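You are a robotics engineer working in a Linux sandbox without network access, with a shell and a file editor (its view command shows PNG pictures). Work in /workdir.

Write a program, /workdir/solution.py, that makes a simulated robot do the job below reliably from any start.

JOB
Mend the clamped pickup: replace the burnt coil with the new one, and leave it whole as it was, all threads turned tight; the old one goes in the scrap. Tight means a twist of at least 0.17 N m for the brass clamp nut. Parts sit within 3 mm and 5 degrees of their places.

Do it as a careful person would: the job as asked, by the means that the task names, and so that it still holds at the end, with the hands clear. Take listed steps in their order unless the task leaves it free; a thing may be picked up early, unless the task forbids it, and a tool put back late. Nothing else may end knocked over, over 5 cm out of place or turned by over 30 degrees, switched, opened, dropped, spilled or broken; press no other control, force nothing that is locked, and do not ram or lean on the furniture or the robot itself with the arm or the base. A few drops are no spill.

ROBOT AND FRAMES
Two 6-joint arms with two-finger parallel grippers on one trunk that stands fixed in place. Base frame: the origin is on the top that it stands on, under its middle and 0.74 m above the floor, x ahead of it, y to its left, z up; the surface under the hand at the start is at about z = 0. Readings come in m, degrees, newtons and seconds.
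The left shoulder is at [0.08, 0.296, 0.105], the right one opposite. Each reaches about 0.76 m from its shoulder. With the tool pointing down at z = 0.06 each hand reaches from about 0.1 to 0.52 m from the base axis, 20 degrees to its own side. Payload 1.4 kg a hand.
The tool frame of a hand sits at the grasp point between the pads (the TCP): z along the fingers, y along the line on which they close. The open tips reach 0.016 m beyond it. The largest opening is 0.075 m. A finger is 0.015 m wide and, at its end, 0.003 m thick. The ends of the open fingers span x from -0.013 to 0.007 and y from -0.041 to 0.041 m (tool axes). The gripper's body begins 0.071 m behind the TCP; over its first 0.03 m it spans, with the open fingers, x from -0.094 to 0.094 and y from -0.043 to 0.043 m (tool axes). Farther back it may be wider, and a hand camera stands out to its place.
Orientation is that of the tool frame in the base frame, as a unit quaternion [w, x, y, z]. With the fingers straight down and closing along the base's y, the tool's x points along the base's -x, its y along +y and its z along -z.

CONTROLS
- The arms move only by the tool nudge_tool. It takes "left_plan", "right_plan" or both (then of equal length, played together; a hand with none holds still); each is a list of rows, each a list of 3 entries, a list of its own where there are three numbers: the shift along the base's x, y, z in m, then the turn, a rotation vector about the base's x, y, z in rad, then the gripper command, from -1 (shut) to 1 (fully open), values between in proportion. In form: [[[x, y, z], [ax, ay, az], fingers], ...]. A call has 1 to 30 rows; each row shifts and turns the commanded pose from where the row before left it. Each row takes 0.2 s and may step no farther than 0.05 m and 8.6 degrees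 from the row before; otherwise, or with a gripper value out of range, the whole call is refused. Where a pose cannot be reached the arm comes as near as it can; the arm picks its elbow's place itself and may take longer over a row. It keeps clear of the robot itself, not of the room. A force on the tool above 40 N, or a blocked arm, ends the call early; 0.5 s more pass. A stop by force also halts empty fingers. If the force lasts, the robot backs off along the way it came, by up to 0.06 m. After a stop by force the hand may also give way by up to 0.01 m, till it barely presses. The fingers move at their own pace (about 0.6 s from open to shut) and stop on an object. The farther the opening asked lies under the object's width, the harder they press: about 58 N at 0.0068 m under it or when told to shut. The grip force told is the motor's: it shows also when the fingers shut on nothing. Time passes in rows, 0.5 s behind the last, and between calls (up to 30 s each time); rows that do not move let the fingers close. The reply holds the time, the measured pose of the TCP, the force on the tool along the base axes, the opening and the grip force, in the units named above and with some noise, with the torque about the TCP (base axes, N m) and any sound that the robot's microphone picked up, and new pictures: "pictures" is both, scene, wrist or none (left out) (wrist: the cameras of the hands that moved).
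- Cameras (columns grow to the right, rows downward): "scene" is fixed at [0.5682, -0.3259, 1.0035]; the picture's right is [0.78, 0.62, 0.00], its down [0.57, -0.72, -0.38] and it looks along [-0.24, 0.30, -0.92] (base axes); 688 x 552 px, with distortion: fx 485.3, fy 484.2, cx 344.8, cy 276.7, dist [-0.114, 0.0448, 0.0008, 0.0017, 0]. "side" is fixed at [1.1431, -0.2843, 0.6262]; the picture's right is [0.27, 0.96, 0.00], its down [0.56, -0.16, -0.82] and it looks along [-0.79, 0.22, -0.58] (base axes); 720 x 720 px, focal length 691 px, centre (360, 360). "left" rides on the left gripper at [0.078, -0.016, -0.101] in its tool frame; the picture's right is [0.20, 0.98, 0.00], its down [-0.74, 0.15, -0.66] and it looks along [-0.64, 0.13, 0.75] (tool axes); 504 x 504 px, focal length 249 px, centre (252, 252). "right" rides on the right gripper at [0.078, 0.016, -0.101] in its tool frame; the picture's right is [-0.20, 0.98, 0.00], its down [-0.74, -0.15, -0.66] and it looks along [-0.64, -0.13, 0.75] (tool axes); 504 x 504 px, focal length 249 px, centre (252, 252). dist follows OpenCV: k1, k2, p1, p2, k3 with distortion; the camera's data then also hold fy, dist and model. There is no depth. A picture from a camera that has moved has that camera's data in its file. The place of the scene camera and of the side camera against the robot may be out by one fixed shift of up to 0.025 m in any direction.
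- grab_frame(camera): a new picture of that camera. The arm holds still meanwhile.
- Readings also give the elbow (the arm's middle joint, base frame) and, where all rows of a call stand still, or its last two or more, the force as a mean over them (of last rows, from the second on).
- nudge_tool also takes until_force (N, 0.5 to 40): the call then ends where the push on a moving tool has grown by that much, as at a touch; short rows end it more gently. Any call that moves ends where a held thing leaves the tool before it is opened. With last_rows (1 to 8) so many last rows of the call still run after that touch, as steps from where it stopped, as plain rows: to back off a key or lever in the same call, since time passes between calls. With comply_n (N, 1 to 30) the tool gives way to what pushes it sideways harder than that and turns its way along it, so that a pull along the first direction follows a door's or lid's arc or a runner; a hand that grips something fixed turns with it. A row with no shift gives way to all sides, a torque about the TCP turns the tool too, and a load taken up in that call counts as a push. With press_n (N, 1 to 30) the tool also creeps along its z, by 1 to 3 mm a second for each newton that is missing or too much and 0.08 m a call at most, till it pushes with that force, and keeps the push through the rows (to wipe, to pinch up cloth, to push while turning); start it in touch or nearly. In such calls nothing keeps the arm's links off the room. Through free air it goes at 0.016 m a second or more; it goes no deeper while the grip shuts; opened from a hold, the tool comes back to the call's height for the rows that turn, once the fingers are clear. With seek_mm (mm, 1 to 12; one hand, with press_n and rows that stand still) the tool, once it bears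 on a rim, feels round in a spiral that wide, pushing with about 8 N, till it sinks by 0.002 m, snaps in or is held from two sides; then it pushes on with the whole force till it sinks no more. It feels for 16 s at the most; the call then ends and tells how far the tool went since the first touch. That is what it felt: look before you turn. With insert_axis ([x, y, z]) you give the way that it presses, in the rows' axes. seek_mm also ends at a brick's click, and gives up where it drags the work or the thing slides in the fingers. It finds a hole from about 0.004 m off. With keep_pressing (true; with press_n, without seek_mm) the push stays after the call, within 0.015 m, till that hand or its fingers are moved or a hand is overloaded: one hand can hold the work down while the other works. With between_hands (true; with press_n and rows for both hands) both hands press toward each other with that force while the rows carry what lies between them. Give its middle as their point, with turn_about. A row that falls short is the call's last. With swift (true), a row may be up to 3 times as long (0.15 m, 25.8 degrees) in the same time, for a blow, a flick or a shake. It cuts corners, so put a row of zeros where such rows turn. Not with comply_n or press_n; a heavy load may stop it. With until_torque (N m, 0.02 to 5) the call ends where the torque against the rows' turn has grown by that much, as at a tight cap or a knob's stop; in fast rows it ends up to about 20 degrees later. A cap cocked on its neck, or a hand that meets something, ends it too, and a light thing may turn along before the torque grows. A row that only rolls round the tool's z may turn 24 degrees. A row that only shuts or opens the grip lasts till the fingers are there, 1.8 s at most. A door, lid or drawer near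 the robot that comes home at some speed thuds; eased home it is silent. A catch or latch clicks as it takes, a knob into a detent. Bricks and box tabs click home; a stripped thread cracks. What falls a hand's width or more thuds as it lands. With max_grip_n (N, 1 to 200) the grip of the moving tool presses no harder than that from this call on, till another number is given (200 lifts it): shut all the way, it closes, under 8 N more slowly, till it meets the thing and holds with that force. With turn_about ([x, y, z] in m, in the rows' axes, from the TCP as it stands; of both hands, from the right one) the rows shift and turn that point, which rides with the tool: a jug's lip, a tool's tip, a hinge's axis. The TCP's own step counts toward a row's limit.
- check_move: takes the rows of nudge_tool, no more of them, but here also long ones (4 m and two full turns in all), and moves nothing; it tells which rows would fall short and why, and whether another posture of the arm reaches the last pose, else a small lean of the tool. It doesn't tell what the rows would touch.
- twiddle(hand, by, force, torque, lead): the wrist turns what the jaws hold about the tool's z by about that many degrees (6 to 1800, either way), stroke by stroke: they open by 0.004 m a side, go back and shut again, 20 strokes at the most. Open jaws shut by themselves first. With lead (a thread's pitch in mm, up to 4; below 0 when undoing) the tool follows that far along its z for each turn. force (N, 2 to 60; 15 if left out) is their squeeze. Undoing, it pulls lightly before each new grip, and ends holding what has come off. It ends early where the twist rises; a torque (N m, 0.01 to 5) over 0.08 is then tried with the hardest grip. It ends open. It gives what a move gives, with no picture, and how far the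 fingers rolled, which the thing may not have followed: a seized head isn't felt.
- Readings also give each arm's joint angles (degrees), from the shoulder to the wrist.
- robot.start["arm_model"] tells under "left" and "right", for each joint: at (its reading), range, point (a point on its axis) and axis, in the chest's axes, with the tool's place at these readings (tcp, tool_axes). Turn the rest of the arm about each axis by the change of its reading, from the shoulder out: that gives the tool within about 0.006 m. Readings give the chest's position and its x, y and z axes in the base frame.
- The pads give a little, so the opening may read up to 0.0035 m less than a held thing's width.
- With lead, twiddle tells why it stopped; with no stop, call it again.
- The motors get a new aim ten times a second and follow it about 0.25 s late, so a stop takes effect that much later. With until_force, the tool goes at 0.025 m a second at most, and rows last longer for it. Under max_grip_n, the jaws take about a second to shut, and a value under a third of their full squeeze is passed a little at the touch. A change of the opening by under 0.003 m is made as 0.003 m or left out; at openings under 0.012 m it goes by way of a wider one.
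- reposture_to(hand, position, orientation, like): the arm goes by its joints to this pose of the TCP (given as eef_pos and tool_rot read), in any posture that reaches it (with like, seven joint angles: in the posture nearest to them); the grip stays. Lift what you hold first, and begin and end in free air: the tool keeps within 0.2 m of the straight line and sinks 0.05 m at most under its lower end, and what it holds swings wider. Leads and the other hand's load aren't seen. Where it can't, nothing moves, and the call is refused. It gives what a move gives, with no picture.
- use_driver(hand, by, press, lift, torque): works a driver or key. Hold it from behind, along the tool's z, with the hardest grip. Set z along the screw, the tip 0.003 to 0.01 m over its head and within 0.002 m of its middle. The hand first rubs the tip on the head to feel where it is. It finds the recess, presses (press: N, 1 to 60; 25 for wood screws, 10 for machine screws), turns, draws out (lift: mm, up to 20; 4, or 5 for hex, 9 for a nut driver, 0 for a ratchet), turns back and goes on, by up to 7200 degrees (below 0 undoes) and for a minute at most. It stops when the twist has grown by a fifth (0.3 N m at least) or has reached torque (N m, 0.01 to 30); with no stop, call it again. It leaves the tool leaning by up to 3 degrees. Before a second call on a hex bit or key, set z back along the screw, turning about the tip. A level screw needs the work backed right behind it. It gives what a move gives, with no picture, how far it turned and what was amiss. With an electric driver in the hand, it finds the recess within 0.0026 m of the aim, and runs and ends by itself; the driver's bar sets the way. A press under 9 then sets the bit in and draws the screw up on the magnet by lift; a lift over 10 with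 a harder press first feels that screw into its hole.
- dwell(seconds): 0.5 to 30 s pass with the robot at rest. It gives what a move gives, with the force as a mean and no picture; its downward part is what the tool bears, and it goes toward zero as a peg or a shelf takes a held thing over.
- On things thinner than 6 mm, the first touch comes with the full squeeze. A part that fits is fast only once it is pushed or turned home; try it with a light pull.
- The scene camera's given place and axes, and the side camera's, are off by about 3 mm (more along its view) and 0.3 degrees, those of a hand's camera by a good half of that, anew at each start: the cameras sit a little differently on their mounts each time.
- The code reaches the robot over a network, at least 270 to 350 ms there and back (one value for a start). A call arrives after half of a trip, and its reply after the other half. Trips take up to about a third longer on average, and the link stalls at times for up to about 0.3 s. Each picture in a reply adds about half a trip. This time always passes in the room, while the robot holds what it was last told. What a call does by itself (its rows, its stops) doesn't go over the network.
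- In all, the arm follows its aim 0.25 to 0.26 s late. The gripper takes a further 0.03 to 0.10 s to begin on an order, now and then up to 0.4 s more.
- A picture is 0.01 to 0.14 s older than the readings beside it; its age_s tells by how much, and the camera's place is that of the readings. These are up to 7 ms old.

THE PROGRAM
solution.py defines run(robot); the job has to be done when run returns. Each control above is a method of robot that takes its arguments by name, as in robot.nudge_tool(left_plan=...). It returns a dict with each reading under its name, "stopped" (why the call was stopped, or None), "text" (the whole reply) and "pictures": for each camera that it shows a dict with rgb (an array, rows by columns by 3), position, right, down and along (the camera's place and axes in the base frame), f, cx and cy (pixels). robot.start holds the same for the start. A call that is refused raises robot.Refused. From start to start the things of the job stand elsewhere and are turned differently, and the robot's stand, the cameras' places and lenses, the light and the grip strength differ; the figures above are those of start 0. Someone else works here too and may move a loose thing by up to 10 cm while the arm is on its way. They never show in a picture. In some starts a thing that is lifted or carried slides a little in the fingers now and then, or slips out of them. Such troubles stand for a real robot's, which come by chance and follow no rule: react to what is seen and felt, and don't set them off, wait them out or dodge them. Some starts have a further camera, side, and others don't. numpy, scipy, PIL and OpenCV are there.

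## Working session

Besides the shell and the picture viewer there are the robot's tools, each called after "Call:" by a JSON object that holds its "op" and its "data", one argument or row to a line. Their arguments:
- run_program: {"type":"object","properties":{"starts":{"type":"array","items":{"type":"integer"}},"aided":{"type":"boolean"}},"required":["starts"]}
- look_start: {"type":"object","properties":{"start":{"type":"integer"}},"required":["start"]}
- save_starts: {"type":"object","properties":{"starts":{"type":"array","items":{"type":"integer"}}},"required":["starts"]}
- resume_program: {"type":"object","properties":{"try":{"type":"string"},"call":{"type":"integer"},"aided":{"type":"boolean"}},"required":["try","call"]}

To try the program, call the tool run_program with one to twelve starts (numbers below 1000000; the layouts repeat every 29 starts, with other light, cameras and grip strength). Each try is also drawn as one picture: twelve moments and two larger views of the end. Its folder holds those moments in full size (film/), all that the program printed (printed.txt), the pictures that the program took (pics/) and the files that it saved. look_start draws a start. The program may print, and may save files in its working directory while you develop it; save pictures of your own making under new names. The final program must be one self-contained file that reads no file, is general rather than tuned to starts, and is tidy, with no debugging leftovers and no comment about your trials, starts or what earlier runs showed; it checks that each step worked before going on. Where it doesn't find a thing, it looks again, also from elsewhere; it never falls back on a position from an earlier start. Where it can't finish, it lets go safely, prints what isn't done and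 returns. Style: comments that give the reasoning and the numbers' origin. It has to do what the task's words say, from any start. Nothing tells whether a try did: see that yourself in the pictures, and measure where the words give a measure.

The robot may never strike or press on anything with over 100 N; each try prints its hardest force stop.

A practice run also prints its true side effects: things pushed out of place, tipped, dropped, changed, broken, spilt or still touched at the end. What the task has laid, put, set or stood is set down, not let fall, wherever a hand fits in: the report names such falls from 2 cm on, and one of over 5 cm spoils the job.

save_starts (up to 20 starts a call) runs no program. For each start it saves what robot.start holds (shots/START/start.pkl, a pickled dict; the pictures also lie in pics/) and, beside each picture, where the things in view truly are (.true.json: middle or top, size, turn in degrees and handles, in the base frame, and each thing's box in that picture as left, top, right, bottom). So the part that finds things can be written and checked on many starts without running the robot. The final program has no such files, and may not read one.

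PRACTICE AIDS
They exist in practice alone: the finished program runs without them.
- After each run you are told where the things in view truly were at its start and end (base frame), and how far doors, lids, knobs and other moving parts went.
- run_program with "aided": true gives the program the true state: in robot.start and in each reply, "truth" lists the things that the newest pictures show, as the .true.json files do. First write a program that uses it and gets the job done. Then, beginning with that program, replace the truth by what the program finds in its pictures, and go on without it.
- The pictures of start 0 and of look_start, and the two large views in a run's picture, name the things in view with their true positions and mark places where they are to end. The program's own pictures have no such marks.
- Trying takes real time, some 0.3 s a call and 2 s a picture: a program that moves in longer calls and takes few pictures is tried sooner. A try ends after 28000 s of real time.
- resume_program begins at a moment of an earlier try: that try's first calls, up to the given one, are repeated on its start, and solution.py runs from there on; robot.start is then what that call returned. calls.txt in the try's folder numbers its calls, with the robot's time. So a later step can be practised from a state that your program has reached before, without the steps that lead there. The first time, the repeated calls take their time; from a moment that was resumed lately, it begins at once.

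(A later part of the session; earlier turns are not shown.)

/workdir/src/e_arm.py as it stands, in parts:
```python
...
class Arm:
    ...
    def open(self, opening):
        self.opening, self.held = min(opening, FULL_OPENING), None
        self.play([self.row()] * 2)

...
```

```bash
cd /workdir && python3 - <<'E'
import re,collections
rows=[]
for l in open('papertest.txt'):
    m=re.match(r'(\d+) (\w+) (.*) (\d) (\S+) paper (\S+) foreign (\S+) near (.*) (\S+) (TRUE|false)',l)
    if m: rows.append(m.groups())
T=[r for r in rows if r[-1]=='TRUE']
print('true',len(T),'paper max',sorted((float(r[5]),r[0],r[1],r[2]) for r in T)[-6:])
F=[r for r in rows if r[-1]=='false' and float(r[4])>1.15 and not(float(r[8])<0.07 and r[7] in('potting jig','magnet plate','brass clamp nut','blue clamp bar','cream pickup cover','burnt coil'))]
print(len(F))
for r in sorted(F,key=lambda r:-float(r[4])): print(*r[:-1])
E
```

```text
true 283 paper max [(0.47, '6', 'side', 'new coil'), (0.51, '4', 'side', 'new coil'), (0.52, '4', 'side', 'scrap tray'), (0.53, '9', 'side', 'new coil'), (0.59, '35', 'side', 'new coil'), (0.6, '37', 'side', 'new coil')]
1100
25 side clamp nut 0 1.83 0.04 0.26 blue clamp bar 0.14
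10 side clamp nut 0 1.82 0.10 0.28 blue clamp bar 0.15
18 side clamp nut 0 1.82 0.05 0.29 blue clamp bar 0.14
39 side clamp nut 0 1.82 0.07 0.28 blue clamp bar 0.15
3 scene clamp nut 0 1.81 0.38 0.43 blue clamp bar 0.12
34 side clamp nut 0 1.81 0.28 0.38 blue clamp bar 0.10
1 scene clamp nut 0 1.80 0.28 0.40 blue clamp bar 0.10
13 side clamp nut 0 1.80 0.13 0.32 blue clamp bar 0.13
16 side clamp nut 0 1.80 0.05 0.41 blue clamp bar 0.16
35 scene clamp nut 0 1.80 0.40 0.40 blue clamp bar 0.11
37 scene clamp nut 0 1.80 0.40 0.42 blue clamp bar 0.10
11 scene scrap tray 0 1.78 0.05 0.27 scrap 0.02
13 scene clamp nut 0 1.77 0.38 0.43 blue clamp bar 0.11
13 side clamp nut 1 1.77 0.09 0.50 blue clamp bar 0.12
14 scene clamp nut 0 1.77 0.36 0.41 blue clamp bar 0.11
25 scene clamp nut 0 1.77 0.05 0.39 blue clamp bar 0.11
38 scene clamp nut 0 1.77 0.27 0.42 blue clamp bar 0.10
0 scene clamp nut 0 1.76 0.40 0.42 blue clamp bar 0.10
11 scene clamp nut 0 1.76 0.36 0.41 blue clamp bar 0.09
18 scene clamp nut 0 1.75 0.39 0.46 blue clamp bar 0.11
29 scene clamp nut 0 1.75 0.41 0.42 blue clamp bar 0.09
36 scene scrap tray 0 1.75 0.18 0.41 scrap 0.00
33 scene clamp nut 0 1.74 0.37 0.43 blue clamp bar 0.10
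16 side clamp nut 1 1.73 0.10 0.50 blue clamp bar 0.15
13 scene clamp nut 1 1.72 0.40 0.50 blue clamp bar 0.11
22 scene clamp nut 0 1.72 0.23 0.40 blue clamp bar 0.08
26 scene clamp nut 0 1.72 0.26 0.37 blue clamp bar 0.09
8 scene clamp nut 0 1.71 0.42 0.43 blue clamp bar 0.10
8 side clamp nut 0 1.71 0.01 0.24 blue clamp bar 0.18
18 scene clamp nut 1 1.71 0.41 0.51 blue clamp bar 0.11
39 scene clamp nut 0 1.71 0.46 0.48 blue clamp bar 0.08
39 side clamp nut 1 1.71 0.16 0.38 blue clamp bar 0.14
5 side clamp nut 0 1.70 0.26 0.62 blue clamp bar 0.12
16 side clamp nut 0 1.70 0.05 0.60 blue clamp bar 0.11
35 scene clamp nut 1 1.70 0.49 0.51 blue clamp bar 0.11
6 scene clamp nut 0 1.69 0.45 0.67 blue clamp bar 0.10
10 scene clamp nut 0 1.69 0.47 0.47 blue clamp bar 0.08
8 scene clamp nut 1 1.68 0.50 0.52 blue clamp bar 0.10
20 scene clamp nut 0 1.68 0.28 0.45 blue clamp bar 0.10
29 scene clamp nut 1 1.68 0.45 0.51 blue clamp bar 0.09
20 scene clamp nut 1 1.67 0.18 0.47 blue clamp bar 0.10
37 scene clamp nut 1 1.67 0.44 0.49 blue clamp bar 0.10
1 scene clamp nut 1 1.66 0.30 0.51 blue clamp bar 0.10
21 side clamp nut 0 1.66 0.02 0.28 blue clamp bar 0.14
23 side clamp nut 0 1.66 0.05 0.30 blue clamp bar 0.13
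23 side clamp nut 1 1.66 0.12 0.45 blue clamp bar 0.12
241 scene clamp nut 0 1.66 0.42 0.50 blue clamp bar 0.08
11 side scrap tray 0 1.65 0.14 0.47 scrap 0.02
31 scene clamp nut 0 1.65 0.43 0.46 blue clamp bar 0.09
241 side clamp nut 0 1.64 0.00 0.30 blue clamp bar 0.17
10 side clamp nut 1 1.63 0.16 0.38 blue clamp bar 0.14
19 side clamp nut 0 1.63 0.15 0.31 blue clamp bar 0.14
25 scene clamp nut 1 1.63 0.03 0.45 blue clamp bar 0.11
25 side clamp nut 1 1.63 0.03 0.43 blue clamp bar 0.13
30 scene clamp nut 0 1.63 0.15 0.35 blue clamp bar 0.12
6 scene clamp nut 1 1.62 0.49 0.64 blue clamp bar 0.09
8 scene cover 1 1.62 0.39 0.55 pickup leaflet 0.20
14 scene clamp nut 1 1.62 0.39 0.48 blue clamp bar 0.11
15 side clamp nut 0 1.62 0.36 0.47 brass clamp nut 0.07
16 side clamp nut 1 1.62 0.17 0.64 blue clamp bar 0.14
16 side clamp nut 1 1.62 0.97 1.00 pickup leaflet 0.20
32 side clamp nut 0 1.62 0.03 0.28 blue cloth 0.14
5 side clamp nut 1 1.61 0.11 0.65 brass clamp nut 0.11
11 side clamp nut 0 1.61 0.07 0.35 blue clamp bar 0.17
16 side clamp nut 1 1.61 0.05 0.65 blue clamp bar 0.09
17 side clamp nut 1 1.61 0.12 0.44 blue clamp bar 0.15
33 side clamp nut 0 1.61 0.07 0.30 blue clamp bar 0.15
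2 scene clamp nut 1 1.60 0.15 0.49 blue clamp bar 0.09
3 side clamp nut 1 1.60 0.99 1.00 pickup leaflet 0.08
9 side clamp nut 1 1.60 0.01 0.38 blue clamp bar 0.15
17 side clamp nut 0 1.60 0.05 0.28 blue clamp bar 0.19
34 side clamp nut 1 1.60 0.59 0.68 blue clamp bar 0.08
38 scene clamp nut 1 1.60 0.24 0.50 blue clamp bar 0.10
1 side clamp nut 0 1.59 0.03 0.29 blue clamp bar 0.14
4 side clamp nut 1 1.59 0.51 0.66 blue clamp bar 0.11
11 scene clamp nut 1 1.59 0.38 0.48 blue clamp bar 0.09
16 side clamp bar 0 1.59 0.25 0.73 blue clamp bar 0.10
27 scene clamp nut 0 1.59 0.36 0.54 blue clamp bar 0.09
31 side clamp nut 0 1.59 0.07 0.38 blue clamp bar 0.12
36 scene cover 2 1.59 0.14 0.46 pickup leaflet 0.17
5 side clamp nut 1 1.58 0.32 0.69 blue clamp bar 0.11
7 scene scrap tray 0 1.58 0.23 0.37 scrap 0.01
12 side clamp nut 0 1.58 0.15 0.35 blue clamp bar 0.14
4 side cover 1 1.57 0.80 0.87 blue cloth 0.28
21 scene clamp nut 1 1.57 0.59 0.61 blue clamp bar 0.08
22 side clamp nut 1 1.57 0.97 1.00 pickup leaflet 0.08
33 side clamp nut 1 1.57 0.97 1.00 pickup leaflet 0.14
1 side clamp nut 1 1.56 0.13 0.41 blue clamp bar 0.14
5 scene clamp nut 1 1.56 1.00 1.00 pickup leaflet 0.04
9 side clamp nut 0 1.56 0.01 0.30 blue clamp bar 0.16
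10 side clamp nut 1 1.56 0.99 1.00 pickup leaflet 0.15
11 side clamp bar 0 1.56 0.22 0.68 blue clamp bar 0.10
26 scene clamp nut 1 1.56 0.33 0.50 blue clamp bar 0.09
19 side clamp bar 0 1.55 0.34 0.62 blue clamp bar 0.07
19 side clamp nut 1 1.55 0.24 0.41 blue clamp bar 0.14
23 scene clamp nut 0 1.55 0.37 0.50 blue clamp bar 0.08
23 scene clamp nut 1 1.55 0.34 0.51 blue clamp bar 0.08
27 scene clamp nut 1 1.55 0.47 0.59 blue clamp bar 0.09
30 scene clamp nut 1 1.55 0.17 0.50 blue clamp bar 0.11
10 scene clamp nut 1 1.54 0.54 0.59 blue clamp bar 0.08
12 scene cover 2 1.54 0.20 0.44 pickup leaflet 0.17
12 side clamp nut 1 1.54 0.98 1.00 pickup leaflet 0.12
28 side clamp nut 1 1.54 0.96 1.00 pickup leaflet 0.08
39 scene clamp nut 1 1.54 0.56 0.60 blue clamp bar 0.08
39 side clamp nut 1 1.54 0.26 0.55 blue clamp bar 0.13
0 scene clamp nut 1 1.53 0.47 0.53 blue clamp bar 0.10
4 side clamp nut 1 1.53 0.55 0.72 blue clamp bar 0.08
5 side clamp nut 0 1.53 0.11 0.52 brass clamp nut 0.12
8 scene clamp nut 1 1.53 0.08 1.00 pickup leaflet 0.06
8 side clamp nut 0 1.53 0.01 0.24 blue clamp bar 0.18
8 side clamp nut 1 1.53 0.14 0.54 blue clamp bar 0.16
20 side clamp nut 0 1.53 0.00 0.30 blue clamp bar 0.18
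24 scene clamp nut 1 1.53 0.99 1.00 pickup leaflet 0.05
0 side clamp nut 1 1.52 0.12 0.64 blue clamp bar 0.15
3 scene clamp nut 1 1.52 0.36 0.44 blue clamp bar 0.12
3 side clamp nut 1 1.52 0.33 0.48 blue clamp bar 0.08
12 scene clamp nut 1 1.52 0.48 0.68 blue clamp bar 0.09
16 scene clamp nut 1 1.52 0.35 0.54 blue clamp bar 0.07
32 scene cover 1 1.52 0.53 0.55 pickup leaflet 0.17
33 side clamp nut 1 1.52 0.12 0.37 blue clamp bar 0.14
37 side clamp nut 0 1.52 0.78 1.00 pickup leaflet 0.11
3 side clamp nut 0 1.51 0.35 0.43 blue clamp bar 0.08
4 side clamp bar 0 1.51 0.30 0.62 blue cloth 0.02
5 side clamp bar 0 1.51 0.33 0.73 blue clamp bar 0.10
26 scene clamp nut 1 1.51 1.00 1.00 pickup leaflet 0.05
26 side clamp nut 0 1.51 0.12 0.32 blue clamp bar 0.16
33 scene clamp nut 1 1.51 0.41 0.57 blue clamp bar 0.09
0 side clamp nut 0 1.50 0.12 0.65 blue clamp bar 0.08
4 side cover 2 1.50 0.59 0.69 blue cloth 0.27
9 scene clamp nut 0 1.50 0.45 0.49 blue clamp bar 0.08
11 side clamp nut 1 1.50 0.19 0.90 blue clamp bar 0.07
14 scene cover 2 1.50 0.27 0.44 pickup leaflet 0.17
16 scene clamp nut 0 1.50 0.36 0.51 blue clamp bar 0.07
18 side clamp nut 1 1.50 0.05 0.47 blue clamp bar 0.13
20 side burnt coil 1 1.50 0.00 1.00 scrap 0.26
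27 side clamp nut 1 1.50 0.03 0.49 blue clamp bar 0.14
35 scene cover 1 1.50 0.27 0.40 pickup leaflet 0.18
241 side clamp bar 0 1.50 0.16 0.61 blue clamp bar 0.09
2 side clamp nut 0 1.49 0.06 0.38 blue clamp bar 0.12
4 side clamp bar 1 1.49 0.00 0.62 brass clamp nut 0.24
10 side clamp bar 0 1.49 0.27 0.57 blue clamp bar 0.08
12 side clamp nut 1 1.49 0.24 0.48 blue clamp bar 0.13
17 side clamp bar 0 1.49 0.16 0.56 blue clamp bar 0.12
18 side clamp nut 1 1.49 0.99 1.00 pickup leaflet 0.12
19 side clamp nut 1 1.49 0.47 0.70 blue clamp bar 0.13
24 scene cover 2 1.49 0.30 0.42 pickup leaflet 0.18
29 side burnt coil 1 1.49 0.79 1.00 pickup leaflet 0.23
32 side clamp nut 1 1.49 0.09 0.50 blue clamp bar 0.13
241 side cover 2 1.49 0.19 0.60 pickup leaflet 0.22
8 side clamp nut 1 1.48 0.11 0.52 blue clamp bar 0.14
9 side clamp bar 0 1.48 0.14 0.62 blue clamp bar 0.08
10 scene clamp nut 1 1.48 1.00 1.00 pickup leaflet 0.04
11 side new coil 1 1.48 0.14 0.56 new coil 0.34
15 scene cover 1 1.48 0.40 0.46 coil board 0.41
16 side clamp nut 1 1.48 0.18 0.73 blue clamp bar 0.09
24 side clamp nut 0 1.48 0.10 0.33 brass clamp nut 0.08
25 side clamp bar 0 1.48 0.05 0.72 blue clamp bar 0.07
30 side clamp nut 1 1.48 0.35 1.00 pickup leaflet 0.11
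36 side clamp nut 0 1.48 0.21 0.36 new coil 0.06
37 side burnt coil 1 1.48 0.05 0.53 brass clamp nut 0.21
3 scene clamp nut 1 1.47 1.00 1.00 pickup leaflet 0.07
13 side clamp nut 1 1.47 1.00 1.00 pickup leaflet 0.11
15 side burnt coil 1 1.47 0.09 0.92 scrap 0.43
16 side new coil 0 1.47 0.52 0.59 new coil 0.04
17 side clamp nut 1 1.47 0.07 0.33 blue clamp bar 0.17
21 side clamp nut 1 1.47 0.11 0.66 blue clamp bar 0.12
24 side clamp nut 1 1.47 0.96 1.00 pickup leaflet 0.20
29 side new coil 1 1.47 0.21 0.50 new coil 0.35
29 side clamp bar 0 1.47 0.31 0.75 blue clamp bar 0.10
29 side clamp nut 0 1.47 0.35 0.72 blue clamp bar 0.07
1 side clamp bar 0 1.46 0.22 0.62 blue clamp bar 0.08
2 scene clamp nut 0 1.46 0.21 0.41 blue clamp bar 0.09
4 scene clamp nut 1 1.46 0.57 0.77 blue clamp bar 0.07
4 side burnt coil 1 1.46 0.95 1.00 pickup leaflet 0.42
11 side new coil 1 1.46 0.15 0.56 new coil 0.34
16 side clamp nut 0 1.46 0.15 0.57 blue clamp bar 0.14
23 side clamp nut 1 1.46 0.98 1.00 pickup leaflet 0.12
25 side clamp nut 1 1.46 0.94 1.00 pickup leaflet 0.11
26 scene cover 2 1.46 0.38 0.43 pickup leaflet 0.18
26 side clamp nut 1 1.46 0.16 0.40 blue clamp bar 0.16
27 side clamp nut 1 1.46 0.02 0.45 blue clamp bar 0.14
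30 side clamp nut 0 1.46 0.03 0.42 blue clamp bar 0.09
32 side clamp nut 1 1.46 0.04 0.32 blue cloth 0.15
38 side clamp nut 1 1.46 0.96 1.00 pickup leaflet 0.09
0 scene new coil 1 1.45 0.14 0.56 new coil 0.29
4 side clamp bar 1 1.45 0.23 0.59 blue cloth 0.06
7 scene clamp nut 0 1.45 0.48 0.51 blue clamp bar 0.09
20 scene cover 2 1.45 0.22 0.41 pickup leaflet 0.18
21 side new coil 1 1.45 0.91 0.99 pickup leaflet 0.28
22 scene clamp nut 1 1.45 1.00 1.00 pickup leaflet 0.04
27 scene clamp nut 1 1.45 0.99 1.00 pickup leaflet 0.04
33 side clamp bar 0 1.45 0.32 0.61 blue clamp bar 0.08
37 scene new coil 1 1.45 0.18 0.60 blue clamp bar 0.22
2 side clamp nut 1 1.44 1.00 1.00 pickup leaflet 0.10
8 scene cover 1 1.44 0.12 0.44 new coil 0.32
10 side clamp nut 1 1.44 0.30 0.61 blue clamp bar 0.11
12 side clamp bar 0 1.44 0.27 0.79 blue clamp bar 0.07
22 scene clamp nut 1 1.44 0.28 0.51 blue clamp bar 0.08
23 side clamp nut 0 1.44 0.98 1.00 pickup leaflet 0.13
29 scene cover 2 1.44 0.08 0.41 pickup leaflet 0.18
29 side new coil 1 1.44 0.17 0.56 new coil 0.29
37 scene new coil 1 1.44 0.47 0.59 new coil 0.28
39 scene cover 2 1.44 0.25 0.42 pickup leaflet 0.19
2 side clamp nut 1 1.43 0.05 0.45 blue clamp bar 0.11
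4 scene cover 1 1.43 0.38 0.54 saddle bridge 0.17
4 scene cover 2 1.43 0.21 0.46 saddle bridge 0.17
7 scene clamp nut 1 1.43 0.69 0.74 blue clamp bar 0.08
8 scene cover 1 1.43 0.14 0.56 new coil 0.29
11 side clamp nut 1 1.43 0.05 0.42 blue clamp bar 0.16
12 scene clamp nut 1 1.43 0.99 1.00 pickup leaflet 0.05
27 side clamp bar 0 1.43 0.10 0.76 blue clamp bar 0.08
27 side clamp nut 0 1.43 0.04 0.35 blue clamp bar 0.15
27 side clamp nut 1 1.43 0.99 1.00 pickup leaflet 0.14
28 side cover 2 1.43 0.45 0.58 pickup leaflet 0.19
28 side cover 2 1.43 0.36 0.43 pickup leaflet 0.16
29 side new coil 1 1.43 0.23 0.56 new coil 0.31
29 side new coil 1 1.43 0.49 0.56 brass clamp nut 0.25
29 side clamp nut 1 1.43 0.07 0.69 blue clamp bar 0.16
31 scene clamp nut 1 1.43 0.50 0.59 blue clamp bar 0.09
31 side clamp nut 1 1.43 0.98 1.00 pickup leaflet 0.09
34 side clamp nut 0 1.43 0.28 0.37 blue clamp bar 0.10
35 scene clamp nut 0 1.43 0.39 0.40 blue clamp bar 0.11
36 side clamp nut 1 1.43 0.15 1.00 pickup leaflet 0.17
37 scene new coil 1 1.43 0.44 0.47 new coil 0.31
37 side burnt coil 1 1.43 0.38 0.65 new coil 0.27
37 side clamp nut 0 1.43 0.31 0.44 blue clamp bar 0.07
37 side clamp nut 1 1.43 0.70 1.00 pickup leaflet 0.10
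1 scene cover 2 1.42 0.14 0.40 pickup leaflet 0.18
2 side clamp nut 1 1.42 0.13 0.60 blue clamp bar 0.10
4 side clamp nut 1 1.42 0.48 0.62 blue clamp bar 0.12
8 side new coil 1 1.42 0.88 1.00 pickup leaflet 0.31
9 scene clamp nut 1 1.42 0.52 0.62 blue clamp bar 0.07
15 side cover 1 1.42 0.00 0.30 scrap 0.33
20 side clamp nut 1 1.42 0.06 0.57 blue clamp bar 0.15
21 scene clamp nut 1 1.42 1.00 1.00 pickup leaflet 0.04
25 side clamp nut 1 1.42 0.11 0.67 blue clamp bar 0.10
32 side clamp nut 1 1.42 0.94 1.00 pickup leaflet 0.15
33 side clamp nut 0 1.42 1.00 1.00 pickup leaflet 0.15
39 scene clamp nut 1 1.42 0.99 1.00 pickup leaflet 0.04
39 side clamp nut 0 1.42 0.08 0.30 blue clamp bar 0.15
39 side clamp nut 0 1.42 1.00 1.00 pickup leaflet 0.16
1 scene clamp nut 0 1.41 0.28 0.40 blue clamp bar 0.10
4 side new coil 1 1.41 0.52 1.00 scrap 0.38
4 side cover 0 1.41 0.64 0.73 blue cloth 0.27
4 side clamp nut 0 1.41 0.48 0.62 blue clamp bar 0.14
10 scene cover 2 1.41 0.26 0.42 pickup leaflet 0.19
11 side clamp nut 1 1.41 0.04 0.63 blue clamp bar 0.15
16 side clamp bar 1 1.41 0.13 0.80 blue clamp bar 0.07
26 side new coil 1 1.41 0.90 1.00 pickup leaflet 0.24
28 side jig 0 1.41 0.33 0.46 pickup leaflet 0.12
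29 side clamp nut 1 1.41 0.72 1.00 pickup leaflet 0.22
32 scene cover 1 1.41 0.29 0.44 pickup leaflet 0.18
33 side new coil 1 1.41 0.39 0.76 scrap 0.13
36 scene cover 0 1.41 0.48 0.81 pickup leaflet 0.23
36 scene cover 2 1.41 0.48 0.81 pickup leaflet 0.23
241 scene clamp nut 1 1.41 0.44 0.56 blue clamp bar 0.08
4 scene clamp nut 1 1.40 1.00 1.00 pickup leaflet 0.01
5 side cover 1 1.40 0.70 0.78 pickup leaflet 0.27
8 side clamp bar 0 1.40 0.09 0.81 blue clamp bar 0.08
12 scene clamp nut 0 1.40 0.39 0.63 blue clamp bar 0.09
17 side cover 1 1.40 0.10 0.52 scrap 0.42
25 scene clamp nut 1 1.40 1.00 1.00 pickup leaflet 0.07
25 side new coil 1 1.40 0.19 0.62 scrap 0.23
29 scene clamp nut 0 1.40 0.41 0.42 blue clamp bar 0.09
33 side clamp nut 1 1.40 0.15 0.57 blue clamp bar 0.12
36 side scrap tray 0 1.40 0.17 0.47 scrap 0.01
241 side clamp nut 1 1.40 0.11 0.68 blue clamp bar 0.14
0 scene clamp nut 0 1.39 0.40 0.42 blue clamp bar 0.10
1 side new coil 1 1.39 0.22 0.79 new coil 0.34
1 side new coil 1 1.39 0.32 0.73 coil board 0.40
5 side clamp nut 0 1.39 0.27 0.62 blue clamp bar 0.12
9 scene clamp nut 1 1.39 1.00 1.00 pickup leaflet 0.03
10 side clamp nut 0 1.39 0.09 0.28 blue clamp bar 0.15
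12 side clamp nut 1 1.39 0.26 0.68 blue clamp bar 0.11
13 side clamp nut 0 1.39 0.15 0.34 blue clamp bar 0.12
< truncated lines 278-808 >
...scene new coil 1 1.22 0.14 0.57 scrap 0.23
30 scene clamp nut 0 1.22 0.15 0.38 blue clamp bar 0.11
30 side new coil 1 1.22 0.09 0.20 scrap 0.25
31 side cover 1 1.22 0.43 0.56 pickup leaflet 0.18
32 side clamp nut 0 1.22 0.02 0.24 blue cloth 0.14
34 scene new coil 1 1.22 0.16 0.53 scrap 0.38
37 side burnt coil 1 1.22 0.03 0.47 brass clamp nut 0.15
37 side cover 1 1.22 0.51 0.95 pickup leaflet 0.21
39 scene cover 2 1.22 0.37 0.58 pickup leaflet 0.13
39 scene clamp nut 1 1.22 0.65 0.73 blue clamp bar 0.07
39 side new coil 1 1.22 0.78 1.00 scrap 0.23
241 side clamp nut 0 1.22 0.00 0.30 blue clamp bar 0.17
1 side cover 0 1.21 0.25 0.59 pickup leaflet 0.17
2 side clamp nut 0 1.21 0.05 0.31 blue clamp bar 0.12
4 side cover 2 1.21 0.25 0.34 pickup leaflet 0.16
5 side clamp bar 0 1.21 0.19 0.41 blue cloth 0.06
10 side burnt coil 1 1.21 0.07 0.62 scrap 0.14
10 side clamp bar 1 1.21 0.15 0.35 blue cloth 0.06
12 side burnt coil 1 1.21 0.86 1.00 pickup leaflet 0.12
16 side burnt coil 1 1.21 0.00 1.00 scrap 0.37
17 scene cover 2 1.21 0.08 0.45 pickup leaflet 0.20
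17 side new coil 1 1.21 0.41 1.00 scrap 0.14
17 side burnt coil 1 1.21 0.24 1.00 brass clamp nut 0.25
18 side clamp bar 1 1.21 0.84 0.87 pickup leaflet 0.23
19 side cover 1 1.21 0.57 0.58 blue cloth 0.32
21 scene clamp nut 0 1.21 0.54 0.54 blue clamp bar 0.08
22 scene new coil 1 1.21 0.18 0.56 scrap 0.21
22 scene new coil 1 1.21 0.18 0.56 scrap 0.26
22 side cover 2 1.21 0.41 0.57 pickup leaflet 0.19
23 side new coil 1 1.21 0.47 0.72 scrap 0.12
23 side new coil 1 1.21 0.44 0.78 scrap 0.11
25 scene jig 0 1.21 0.03 0.25 brass clamp nut 0.15
25 scene new coil 1 1.21 0.13 0.59 scrap 0.13
25 scene new coil 1 1.21 0.57 0.60 pickup leaflet 0.39
27 side cover 0 1.21 0.56 0.60 pickup leaflet 0.13
27 side cover 2 1.21 0.52 0.57 pickup leaflet 0.13
28 scene cover 1 1.21 0.47 0.48 pickup leaflet 0.18
28 side cover 1 1.21 0.36 0.38 pickup leaflet 0.17
28 side cover 2 1.21 0.31 0.47 new coil 0.12
28 side clamp bar 1 1.21 0.69 1.00 pickup leaflet 0.15
29 scene cover 2 1.21 0.35 0.60 pickup leaflet 0.06
29 side jig 0 1.21 0.27 0.41 pickup leaflet 0.14
29 side clamp nut 0 1.21 0.35 0.72 blue clamp bar 0.07
30 side new coil 1 1.21 0.31 0.43 scrap 0.29
31 scene cover 0 1.21 0.17 0.44 pickup leaflet 0.18
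33 scene cover 0 1.21 0.34 0.41 pickup leaflet 0.18
33 side jig 0 1.21 0.00 0.12 brass clamp nut 0.21
33 side clamp bar 1 1.21 0.16 0.38 blue cloth 0.04
37 scene burnt coil 1 1.21 0.88 1.00 scrap 0.31
2 side cover 1 1.20 0.62 0.70 pickup leaflet 0.24
3 side clamp nut 0 1.20 0.35 0.43 blue clamp bar 0.08
4 scene burnt coil 1 1.20 0.31 1.00 scrap 0.32
4 scene cover 2 1.20 0.27 0.57 pickup leaflet 0.15
4 side clamp nut 0 1.20 0.47 0.58 blue clamp bar 0.12
5 side new coil 1 1.20 0.65 1.00 scrap 0.24
5 side clamp bar 1 1.20 0.17 0.40 blue cloth 0.06
6 scene cover 0 1.20 0.28 0.42 pickup leaflet 0.18
7 scene cover 1 1.20 0.26 0.58 pickup leaflet 0.12
8 scene new coil 1 1.20 0.14 0.56 scrap 0.16
8 side cover 0 1.20 0.49 0.62 pickup leaflet 0.14
8 side cover 2 1.20 0.22 0.59 pickup leaflet 0.08
10 scene new coil 1 1.20 0.42 0.69 scrap 0.29
11 scene cover 0 1.20 0.36 0.60 pickup leaflet 0.09
11 scene cover 0 1.20 0.40 0.59 pickup leaflet 0.14
13 side clamp nut 0 1.20 1.00 1.00 pickup leaflet 0.12
14 scene cover 2 1.20 0.39 0.60 pickup leaflet 0.13
16 side burnt coil 1 1.20 0.00 1.00 scrap 0.36
17 scene cover 0 1.20 0.35 0.44 pickup leaflet 0.19
17 scene clamp nut 1 1.20 0.38 0.71 pickup leaflet 0.22
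17 side cover 2 1.20 0.37 0.57 pickup leaflet 0.18
21 side burnt coil 1 1.20 0.94 1.00 pickup leaflet 0.21
23 side clamp nut 1 1.20 0.30 0.69 blue clamp bar 0.10
25 scene cover 2 1.20 0.39 0.57 pickup leaflet 0.13
25 side clamp nut 0 1.20 0.10 0.50 blue clamp bar 0.12
27 scene cover 0 1.20 0.46 0.60 pickup leaflet 0.08
28 scene cover 0 1.20 0.41 0.61 pickup leaflet 0.08
28 scene cover 2 1.20 0.45 0.45 pickup leaflet 0.19
28 side cover 1 1.20 0.23 1.00 pickup leaflet 0.34
29 scene cover 1 1.20 0.25 0.41 pickup leaflet 0.18
29 side cover 2 1.20 0.51 0.59 pickup leaflet 0.15
29 side cover 2 1.20 0.51 0.57 pickup leaflet 0.11
29 side clamp nut 1 1.20 0.84 1.00 pickup leaflet 0.20
30 scene new coil 1 1.20 0.39 0.46 scrap 0.41
30 scene burnt coil 1 1.20 0.83 0.95 coil board 0.43
30 side jig 0 1.20 0.36 0.47 pickup leaflet 0.14
33 scene cover 1 1.20 0.31 0.36 pickup leaflet 0.21
34 scene cover 0 1.20 0.46 0.58 pickup leaflet 0.17
36 scene clamp bar 1 1.20 0.06 0.08 new coil 0.07
36 side new coil 1 1.20 0.13 0.65 scrap 0.24
37 scene cover 1 1.20 0.22 0.36 pickup leaflet 0.21
37 side cover 2 1.20 0.44 0.57 pickup leaflet 0.11
38 scene cover 0 1.20 0.40 0.69 pickup leaflet 0.17
39 scene new coil 1 1.20 0.37 0.70 scrap 0.29
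39 scene cover 0 1.20 0.34 0.61 pickup leaflet 0.13
39 side clamp bar 0 1.20 0.16 0.38 blue cloth 0.06
1 side clamp nut 1 1.19 0.29 0.40 new coil 0.02
4 scene cover 0 1.19 0.27 0.60 pickup leaflet 0.15
4 side jig 0 1.19 0.00 0.26 hardware board 0.25
4 side cover 0 1.19 0.51 0.53 pickup leaflet 0.20
4 side cover 1 1.19 0.00 0.00 saddle bridge 0.13
4 side clamp bar 0 1.19 0.20 0.77 brass clamp nut 0.25
5 scene jig 0 1.19 0.15 0.26 new coil 0.23
7 scene cover 0 1.19 0.18 0.41 pickup leaflet 0.18
8 side cover 0 1.19 0.61 1.00 pickup leaflet 0.10
9 side clamp nut 0 1.19 0.01 0.30 blue clamp bar 0.16
10 scene cover 0 1.19 0.43 0.60 pickup leaflet 0.06
10 side cover 1 1.19 0.52 0.73 new coil 0.12
11 scene cover 2 1.19 0.36 0.60 pickup leaflet 0.09
12 scene new coil 1 1.19 0.16 0.57 scrap 0.16
12 scene cover 0 1.19 0.40 0.60 pickup leaflet 0.06
12 scene cover 1 1.19 0.56 0.84 blue clamp bar 0.23
12 side new coil 1 1.19 0.47 0.57 pickup leaflet 0.42
13 side new coil 0 1.19 0.30 0.62 scrap 0.21
14 side cover 2 1.19 0.28 1.00 pickup leaflet 0.16
15 scene cover 1 1.19 0.42 0.49 pickup leaflet 0.17
15 side cover 0 1.19 0.28 0.43 pickup leaflet 0.16
17 scene cover 0 1.19 0.07 0.46 pickup leaflet 0.20
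17 scene cover 1 1.19 0.39 0.40 pickup leaflet 0.18
17 side burnt coil 1 1.19 0.13 0.97 pickup leaflet 0.34
17 side clamp bar 1 1.19 0.04 1.00 pickup leaflet 0.07
18 scene jig 0 1.19 0.12 0.22 brass clamp nut 0.18
18 scene jig 0 1.19 0.23 0.44 pickup leaflet 0.13
18 scene cover 1 1.19 0.55 0.55 pickup leaflet 0.18
18 side clamp bar 1 1.19 0.15 0.71 blue clamp bar 0.07
19 side clamp nut 0 1.19 0.13 0.30 blue clamp bar 0.15
20 scene new coil 1 1.19 0.93 1.00 pickup leaflet 0.12
21 scene cover 2 1.19 0.32 0.66 blue clamp bar 0.13
21 side jig 0 1.19 0.15 0.45 blue cloth 0.30
21 side cover 1 1.19 0.61 0.71 pickup leaflet 0.28
23 scene cover 0 1.19 0.28 0.43 pickup leaflet 0.19
24 scene new coil 1 1.19 0.42 0.66 scrap 0.28
24 scene cover 1 1.19 0.39 0.41 pickup leaflet 0.20
24 side cover 2 1.19 0.44 0.45 pickup leaflet 0.07
24 side clamp bar 0 1.19 0.00 0.74 new coil 0.15
26 side clamp nut 0 1.19 0.11 0.31 blue clamp bar 0.16
28 scene cover 1 1.19 0.39 0.43 pickup leaflet 0.22
30 side cover 1 1.19 0.22 0.51 pickup leaflet 0.19
30 side clamp nut 1 1.19 0.06 0.47 blue clamp bar 0.09
35 side cover 2 1.19 0.71 0.75 pickup leaflet 0.33
36 scene new coil 1 1.19 0.55 0.62 coil board 0.38
36 scene cover 0 1.19 0.36 0.42 pickup leaflet 0.22
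38 scene burnt coil 1 1.19 0.33 1.00 scrap 0.22
39 scene cover 0 1.19 0.45 0.61 pickup leaflet 0.07
39 scene cover 2 1.19 0.45 0.59 pickup leaflet 0.07
39 side new coil 0 1.19 0.59 0.79 scrap 0.23
241 scene clamp nut 1 1.19 0.42 0.52 blue clamp bar 0.08
0 scene jig 0 1.18 0.11 0.48 pickup leaflet 0.13
2 side cover 1 1.18 0.51 0.54 pickup leaflet 0.18
3 scene cover 1 1.18 0.38 0.50 pickup leaflet 0.23
3 scene cover 2 1.18 0.32 0.59 pickup leaflet 0.12
4 scene cover 2 1.18 0.40 0.75 scrap 0.14
4 side clamp bar 0 1.18 0.11 0.98 blue cloth 0.27
6 scene clamp bar 1 1.18 0.04 0.05 coil board 0.11
8 scene jig 0 1.18 0.11 0.44 pickup leaflet 0.17
8 scene burnt coil 1 1.18 0.19 0.93 scrap 0.22
9 side cover 1 1.18 0.58 0.59 blue cloth 0.37
10 side new coil 1 1.18 0.69 1.00 scrap 0.16
10 side clamp bar 0 1.18 0.30 0.51 blue cloth 0.06
11 side cover 0 1.18 0.24 0.59 pickup leaflet 0.15
12 side clamp bar 1 1.18 0.77 0.89 pickup leaflet 0.22
15 scene cover 2 1.18 0.25 0.57 pickup leaflet 0.12
15 side cover 2 1.18 0.32 0.59 pickup leaflet 0.15
17 scene jig 0 1.18 0.15 0.19 pickup leaflet 0.34
17 scene new coil 1 1.18 0.42 0.56 pickup leaflet 0.41
17 side jig 0 1.18 0.04 0.40 pickup leaflet 0.15
20 side clamp nut 0 1.18 0.98 1.00 pickup leaflet 0.27
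24 scene new coil 1 1.18 0.56 0.56 new coil 0.38
24 scene cover 0 1.18 0.40 0.59 pickup leaflet 0.12
25 side jig 0 1.18 0.00 0.30 new coil 0.23
26 scene cover 1 1.18 0.44 0.57 blue clamp bar 0.15
26 scene cover 2 1.18 0.50 0.59 pickup leaflet 0.13
27 scene jig 0 1.18 0.15 0.27 coil board 0.33
27 scene cover 2 1.18 0.47 0.59 pickup leaflet 0.09
27 side jig 0 1.18 0.00 0.15 brass clamp nut 0.20
28 side new coil 1 1.18 0.09 0.54 scrap 0.14
28 side burnt coil 1 1.18 0.00 1.00 scrap 0.24
29 side burnt coil 1 1.18 0.11 1.00 pickup leaflet 0.30
32 scene burnt coil 1 1.18 0.18 1.00 scrap 0.30
33 scene cover 2 1.18 0.42 0.44 pickup leaflet 0.20
34 side cover 0 1.18 0.61 0.65 blue cloth 0.34
36 side jig 0 1.18 0.28 0.46 pickup leaflet 0.14
36 side cover 1 1.18 0.38 0.59 blue clamp bar 0.15
37 scene cover 2 1.18 0.33 0.58 pickup leaflet 0.11
39 scene new coil 1 1.18 0.45 0.53 scrap 0.39
39 scene clamp nut 0 1.18 0.99 1.00 pickup leaflet 0.04
39 side cover 2 1.18 0.30 0.58 pickup leaflet 0.22
241 side new coil 1 1.18 0.89 1.00 scrap 0.31
0 scene burnt coil 1 1.17 0.24 1.00 brass clamp nut 0.20
0 scene cover 0 1.17 0.40 0.60 pickup leaflet 0.06
1 scene cover 0 1.17 0.28 0.83 pickup leaflet 0.16
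1 side clamp bar 1 1.17 0.10 0.76 blue clamp bar 0.07
2 side jig 0 1.17 0.00 0.16 brass clamp nut 0.24
3 side clamp nut 1 1.17 0.52 0.63 blue clamp bar 0.08
4 scene cover 1 1.17 0.50 0.66 blue clamp bar 0.15
5 side new coil 0 1.17 0.33 0.68 scrap 0.23
6 side jig 0 1.17 0.36 0.42 pickup leaflet 0.18
9 side clamp bar 0 1.17 0.00 0.51 blue clamp bar 0.17
10 scene clamp nut 1 1.17 0.53 0.82 pickup leaflet 0.20
10 side new coil 1 1.17 0.47 1.00 scrap 0.16
10 side new coil 1 1.17 0.89 1.00 scrap 0.19
10 side cover 1 1.17 0.68 0.71 pickup leaflet 0.18
11 scene cover 2 1.17 0.18 0.45 pickup leaflet 0.21
11 side cover 2 1.17 0.41 0.55 pickup leaflet 0.21
14 side cover 1 1.17 0.34 0.49 blue clamp bar 0.19
16 side jig 0 1.17 0.00 0.49 blue clamp bar 0.22
16 side cover 2 1.17 0.35 0.68 pickup leaflet 0.13
17 scene new coil 1 1.17 0.46 0.70 pickup leaflet 0.37
17 scene burnt coil 1 1.17 0.12 0.57 scrap 0.22
17 side new coil 1 1.17 0.46 1.00 scrap 0.18
17 side clamp bar 1 1.17 0.06 0.73 blue clamp bar 0.12
19 scene new coil 1 1.17 0.10 0.70 scrap 0.16
19 scene cover 2 1.17 0.41 0.58 pickup leaflet 0.14
19 scene clamp bar 0 1.17 0.17 0.55 blue cloth 0.06
21 scene jig 0 1.17 0.23 0.36 blue cloth 0.26
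21 scene cover 1 1.17 0.35 0.75 blue clamp bar 0.23
21 side cover 2 1.17 0.48 0.53 pickup leaflet 0.19
22 scene cover 2 1.17 0.37 0.41 pickup leaflet 0.20
22 side cover 0 1.17 0.41 0.57 pickup leaflet 0.19
22 side clamp bar 1 1.17 0.85 1.00 pickup leaflet 0.09
23 scene clamp nut 0 1.17 0.36 0.50 blue clamp bar 0.08
23 scene clamp nut 1 1.17 0.48 0.78 pickup leaflet 0.21
24 side burnt coil 0 1.17 0.25 0.29 new coil 0.03
24 side cover 1 1.17 0.51 0.68 pickup leaflet 0.26
25 scene cover 1 1.17 0.38 0.45 pickup leaflet 0.22
25 scene clamp bar 1 1.17 0.24 0.47 blue cloth 0.06
26 scene jig 0 1.17 0.07 0.27 blue clamp bar 0.22
26 side clamp nut 0 1.17 1.00 1.00 pickup leaflet 0.17
27 scene cover 1 1.17 0.24 0.37 pickup leaflet 0.21
27 scene clamp nut 0 1.17 0.37 0.58 blue clamp bar 0.09
28 scene cover 0 1.17 0.45 0.61 pickup leaflet 0.07
28 scene cover 2 1.17 0.46 0.61 pickup leaflet 0.07
29 scene burnt coil 1 1.17 0.36 1.00 brass clamp nut 0.27
29 side cover 0 1.17 0.53 0.59 pickup leaflet 0.11
29 side cover 1 1.17 0.46 0.50 pickup leaflet 0.19
30 scene clamp nut 1 1.17 0.37 0.86 blue clamp bar 0.09
30 side cover 0 1.17 0.37 0.43 pickup leaflet 0.17
31 side clamp nut 1 1.17 0.68 1.00 pickup leaflet 0.10
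34 side jig 0 1.17 0.12 0.16 new coil 0.25
34 side clamp nut 1 1.17 0.57 0.71 blue clamp bar 0.08
35 scene burnt coil 1 1.17 0.97 1.00 scrap 0.16
38 scene cover 1 1.17 0.43 0.53 pickup leaflet 0.22
39 side jig 0 1.17 0.20 0.35 blue cloth 0.04
39 side clamp bar 0 1.17 0.24 0.52 blue cloth 0.04
1 scene clamp nut 1 1.16 0.54 0.75 blue clamp bar 0.08
3 scene jig 0 1.16 0.07 0.20 brass clamp nut 0.18
3 side new coil 1 1.16 0.41 0.50 scrap 0.27
4 side clamp bar 0 1.16 0.06 0.79 blue cloth 0.29
5 scene new coil 1 1.16 0.34 0.56 scrap 0.38
5 scene cover 0 1.16 0.36 0.61 pickup leaflet 0.14
6 scene jig 0 1.16 0.14 0.21 blue clamp bar 0.18
7 scene cover 1 1.16 0.44 0.55 pickup leaflet 0.18
8 scene burnt coil 1 1.16 0.18 1.00 new coil 0.32
8 scene cover 0 1.16 0.41 0.60 pickup leaflet 0.19
8 side clamp bar 1 1.16 0.15 0.69 blue clamp bar 0.12
9 scene cover 2 1.16 0.26 0.45 pickup leaflet 0.19
9 side new coil 1 1.16 0.68 0.68 scrap 0.30
10 side jig 0 1.16 0.02 0.21 new coil 0.27
10 side cover 1 1.16 0.56 0.57 blue cloth 0.29
12 side cover 2 1.16 0.39 0.59 pickup leaflet 0.07
12 side cover 2 1.16 0.29 0.50 blue clamp bar 0.25
15 side clamp nut 1 1.16 0.18 0.23 new coil 0.10
16 side clamp bar 0 1.16 0.10 1.00 scrap 0.34
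17 scene burnt coil 1 1.16 0.14 0.56 scrap 0.28
17 side cover 1 1.16 0.35 0.40 pickup leaflet 0.19
18 side clamp bar 0 1.16 0.31 0.51 blue cloth 0.05
18 side clamp nut 1 1.16 0.17 0.66 blue clamp bar 0.11
21 scene jig 0 1.16 0.36 0.43 pickup leaflet 0.15
22 side cover 2 1.16 0.28 0.58 blue clamp bar 0.17
22 side clamp bar 1 1.16 0.57 1.00 pickup leaflet 0.15
23 side cover 2 1.16 0.36 0.67 pickup leaflet 0.06
24 scene clamp nut 0 1.16 1.00 1.00 pickup leaflet 0.05
24 side clamp nut 1 1.16 0.92 1.00 pickup leaflet 0.17
25 scene cover 2 1.16 0.38 0.45 pickup leaflet 0.22
25 side clamp nut 1 1.16 0.16 0.26 scrap 0.13
26 scene clamp bar 1 1.16 0.82 1.00 pickup leaflet 0.11
26 scene clamp nut 0 1.16 1.00 1.00 pickup leaflet 0.05
26 side new coil 1 1.16 0.17 0.28 scrap 0.15
26 side cover 1 1.16 0.49 0.76 pickup leaflet 0.27
28 scene cover 0 1.16 0.38 0.61 pickup leaflet 0.13
28 side cover 1 1.16 0.29 0.72 pickup leaflet 0.35
28 side cover 2 1.16 0.11 0.66 pickup leaflet 0.37
29 scene jig 0 1.16 0.18 0.44 pickup leaflet 0.18
32 scene new coil 1 1.16 0.41 0.63 pickup leaflet 0.37
34 scene cover 2 1.16 0.52 0.55 pickup leaflet 0.17
34 side cover 1 1.16 0.28 0.41 pickup leaflet 0.23
35 scene jig 0 1.16 0.13 0.26 blue clamp bar 0.18
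35 side cover 2 1.16 0.53 1.00 pickup leaflet 0.37
36 side burnt coil 0 1.16 0.06 0.82 scrap 0.26
36 side cover 2 1.16 0.44 0.75 blue clamp bar 0.18
36 side cover 2 1.16 0.42 0.57 pickup leaflet 0.09
37 side cover 0 1.16 0.21 0.50 pickup leaflet 0.19
39 side cover 2 1.16 0.37 0.76 pickup leaflet 0.11
39 side clamp bar 1 1.16 0.17 0.35 blue cloth 0.08
241 scene cover 0 1.16 0.25 0.44 pickup leaflet 0.18
241 scene cover 0 1.16 0.31 0.61 pickup leaflet 0.13
```

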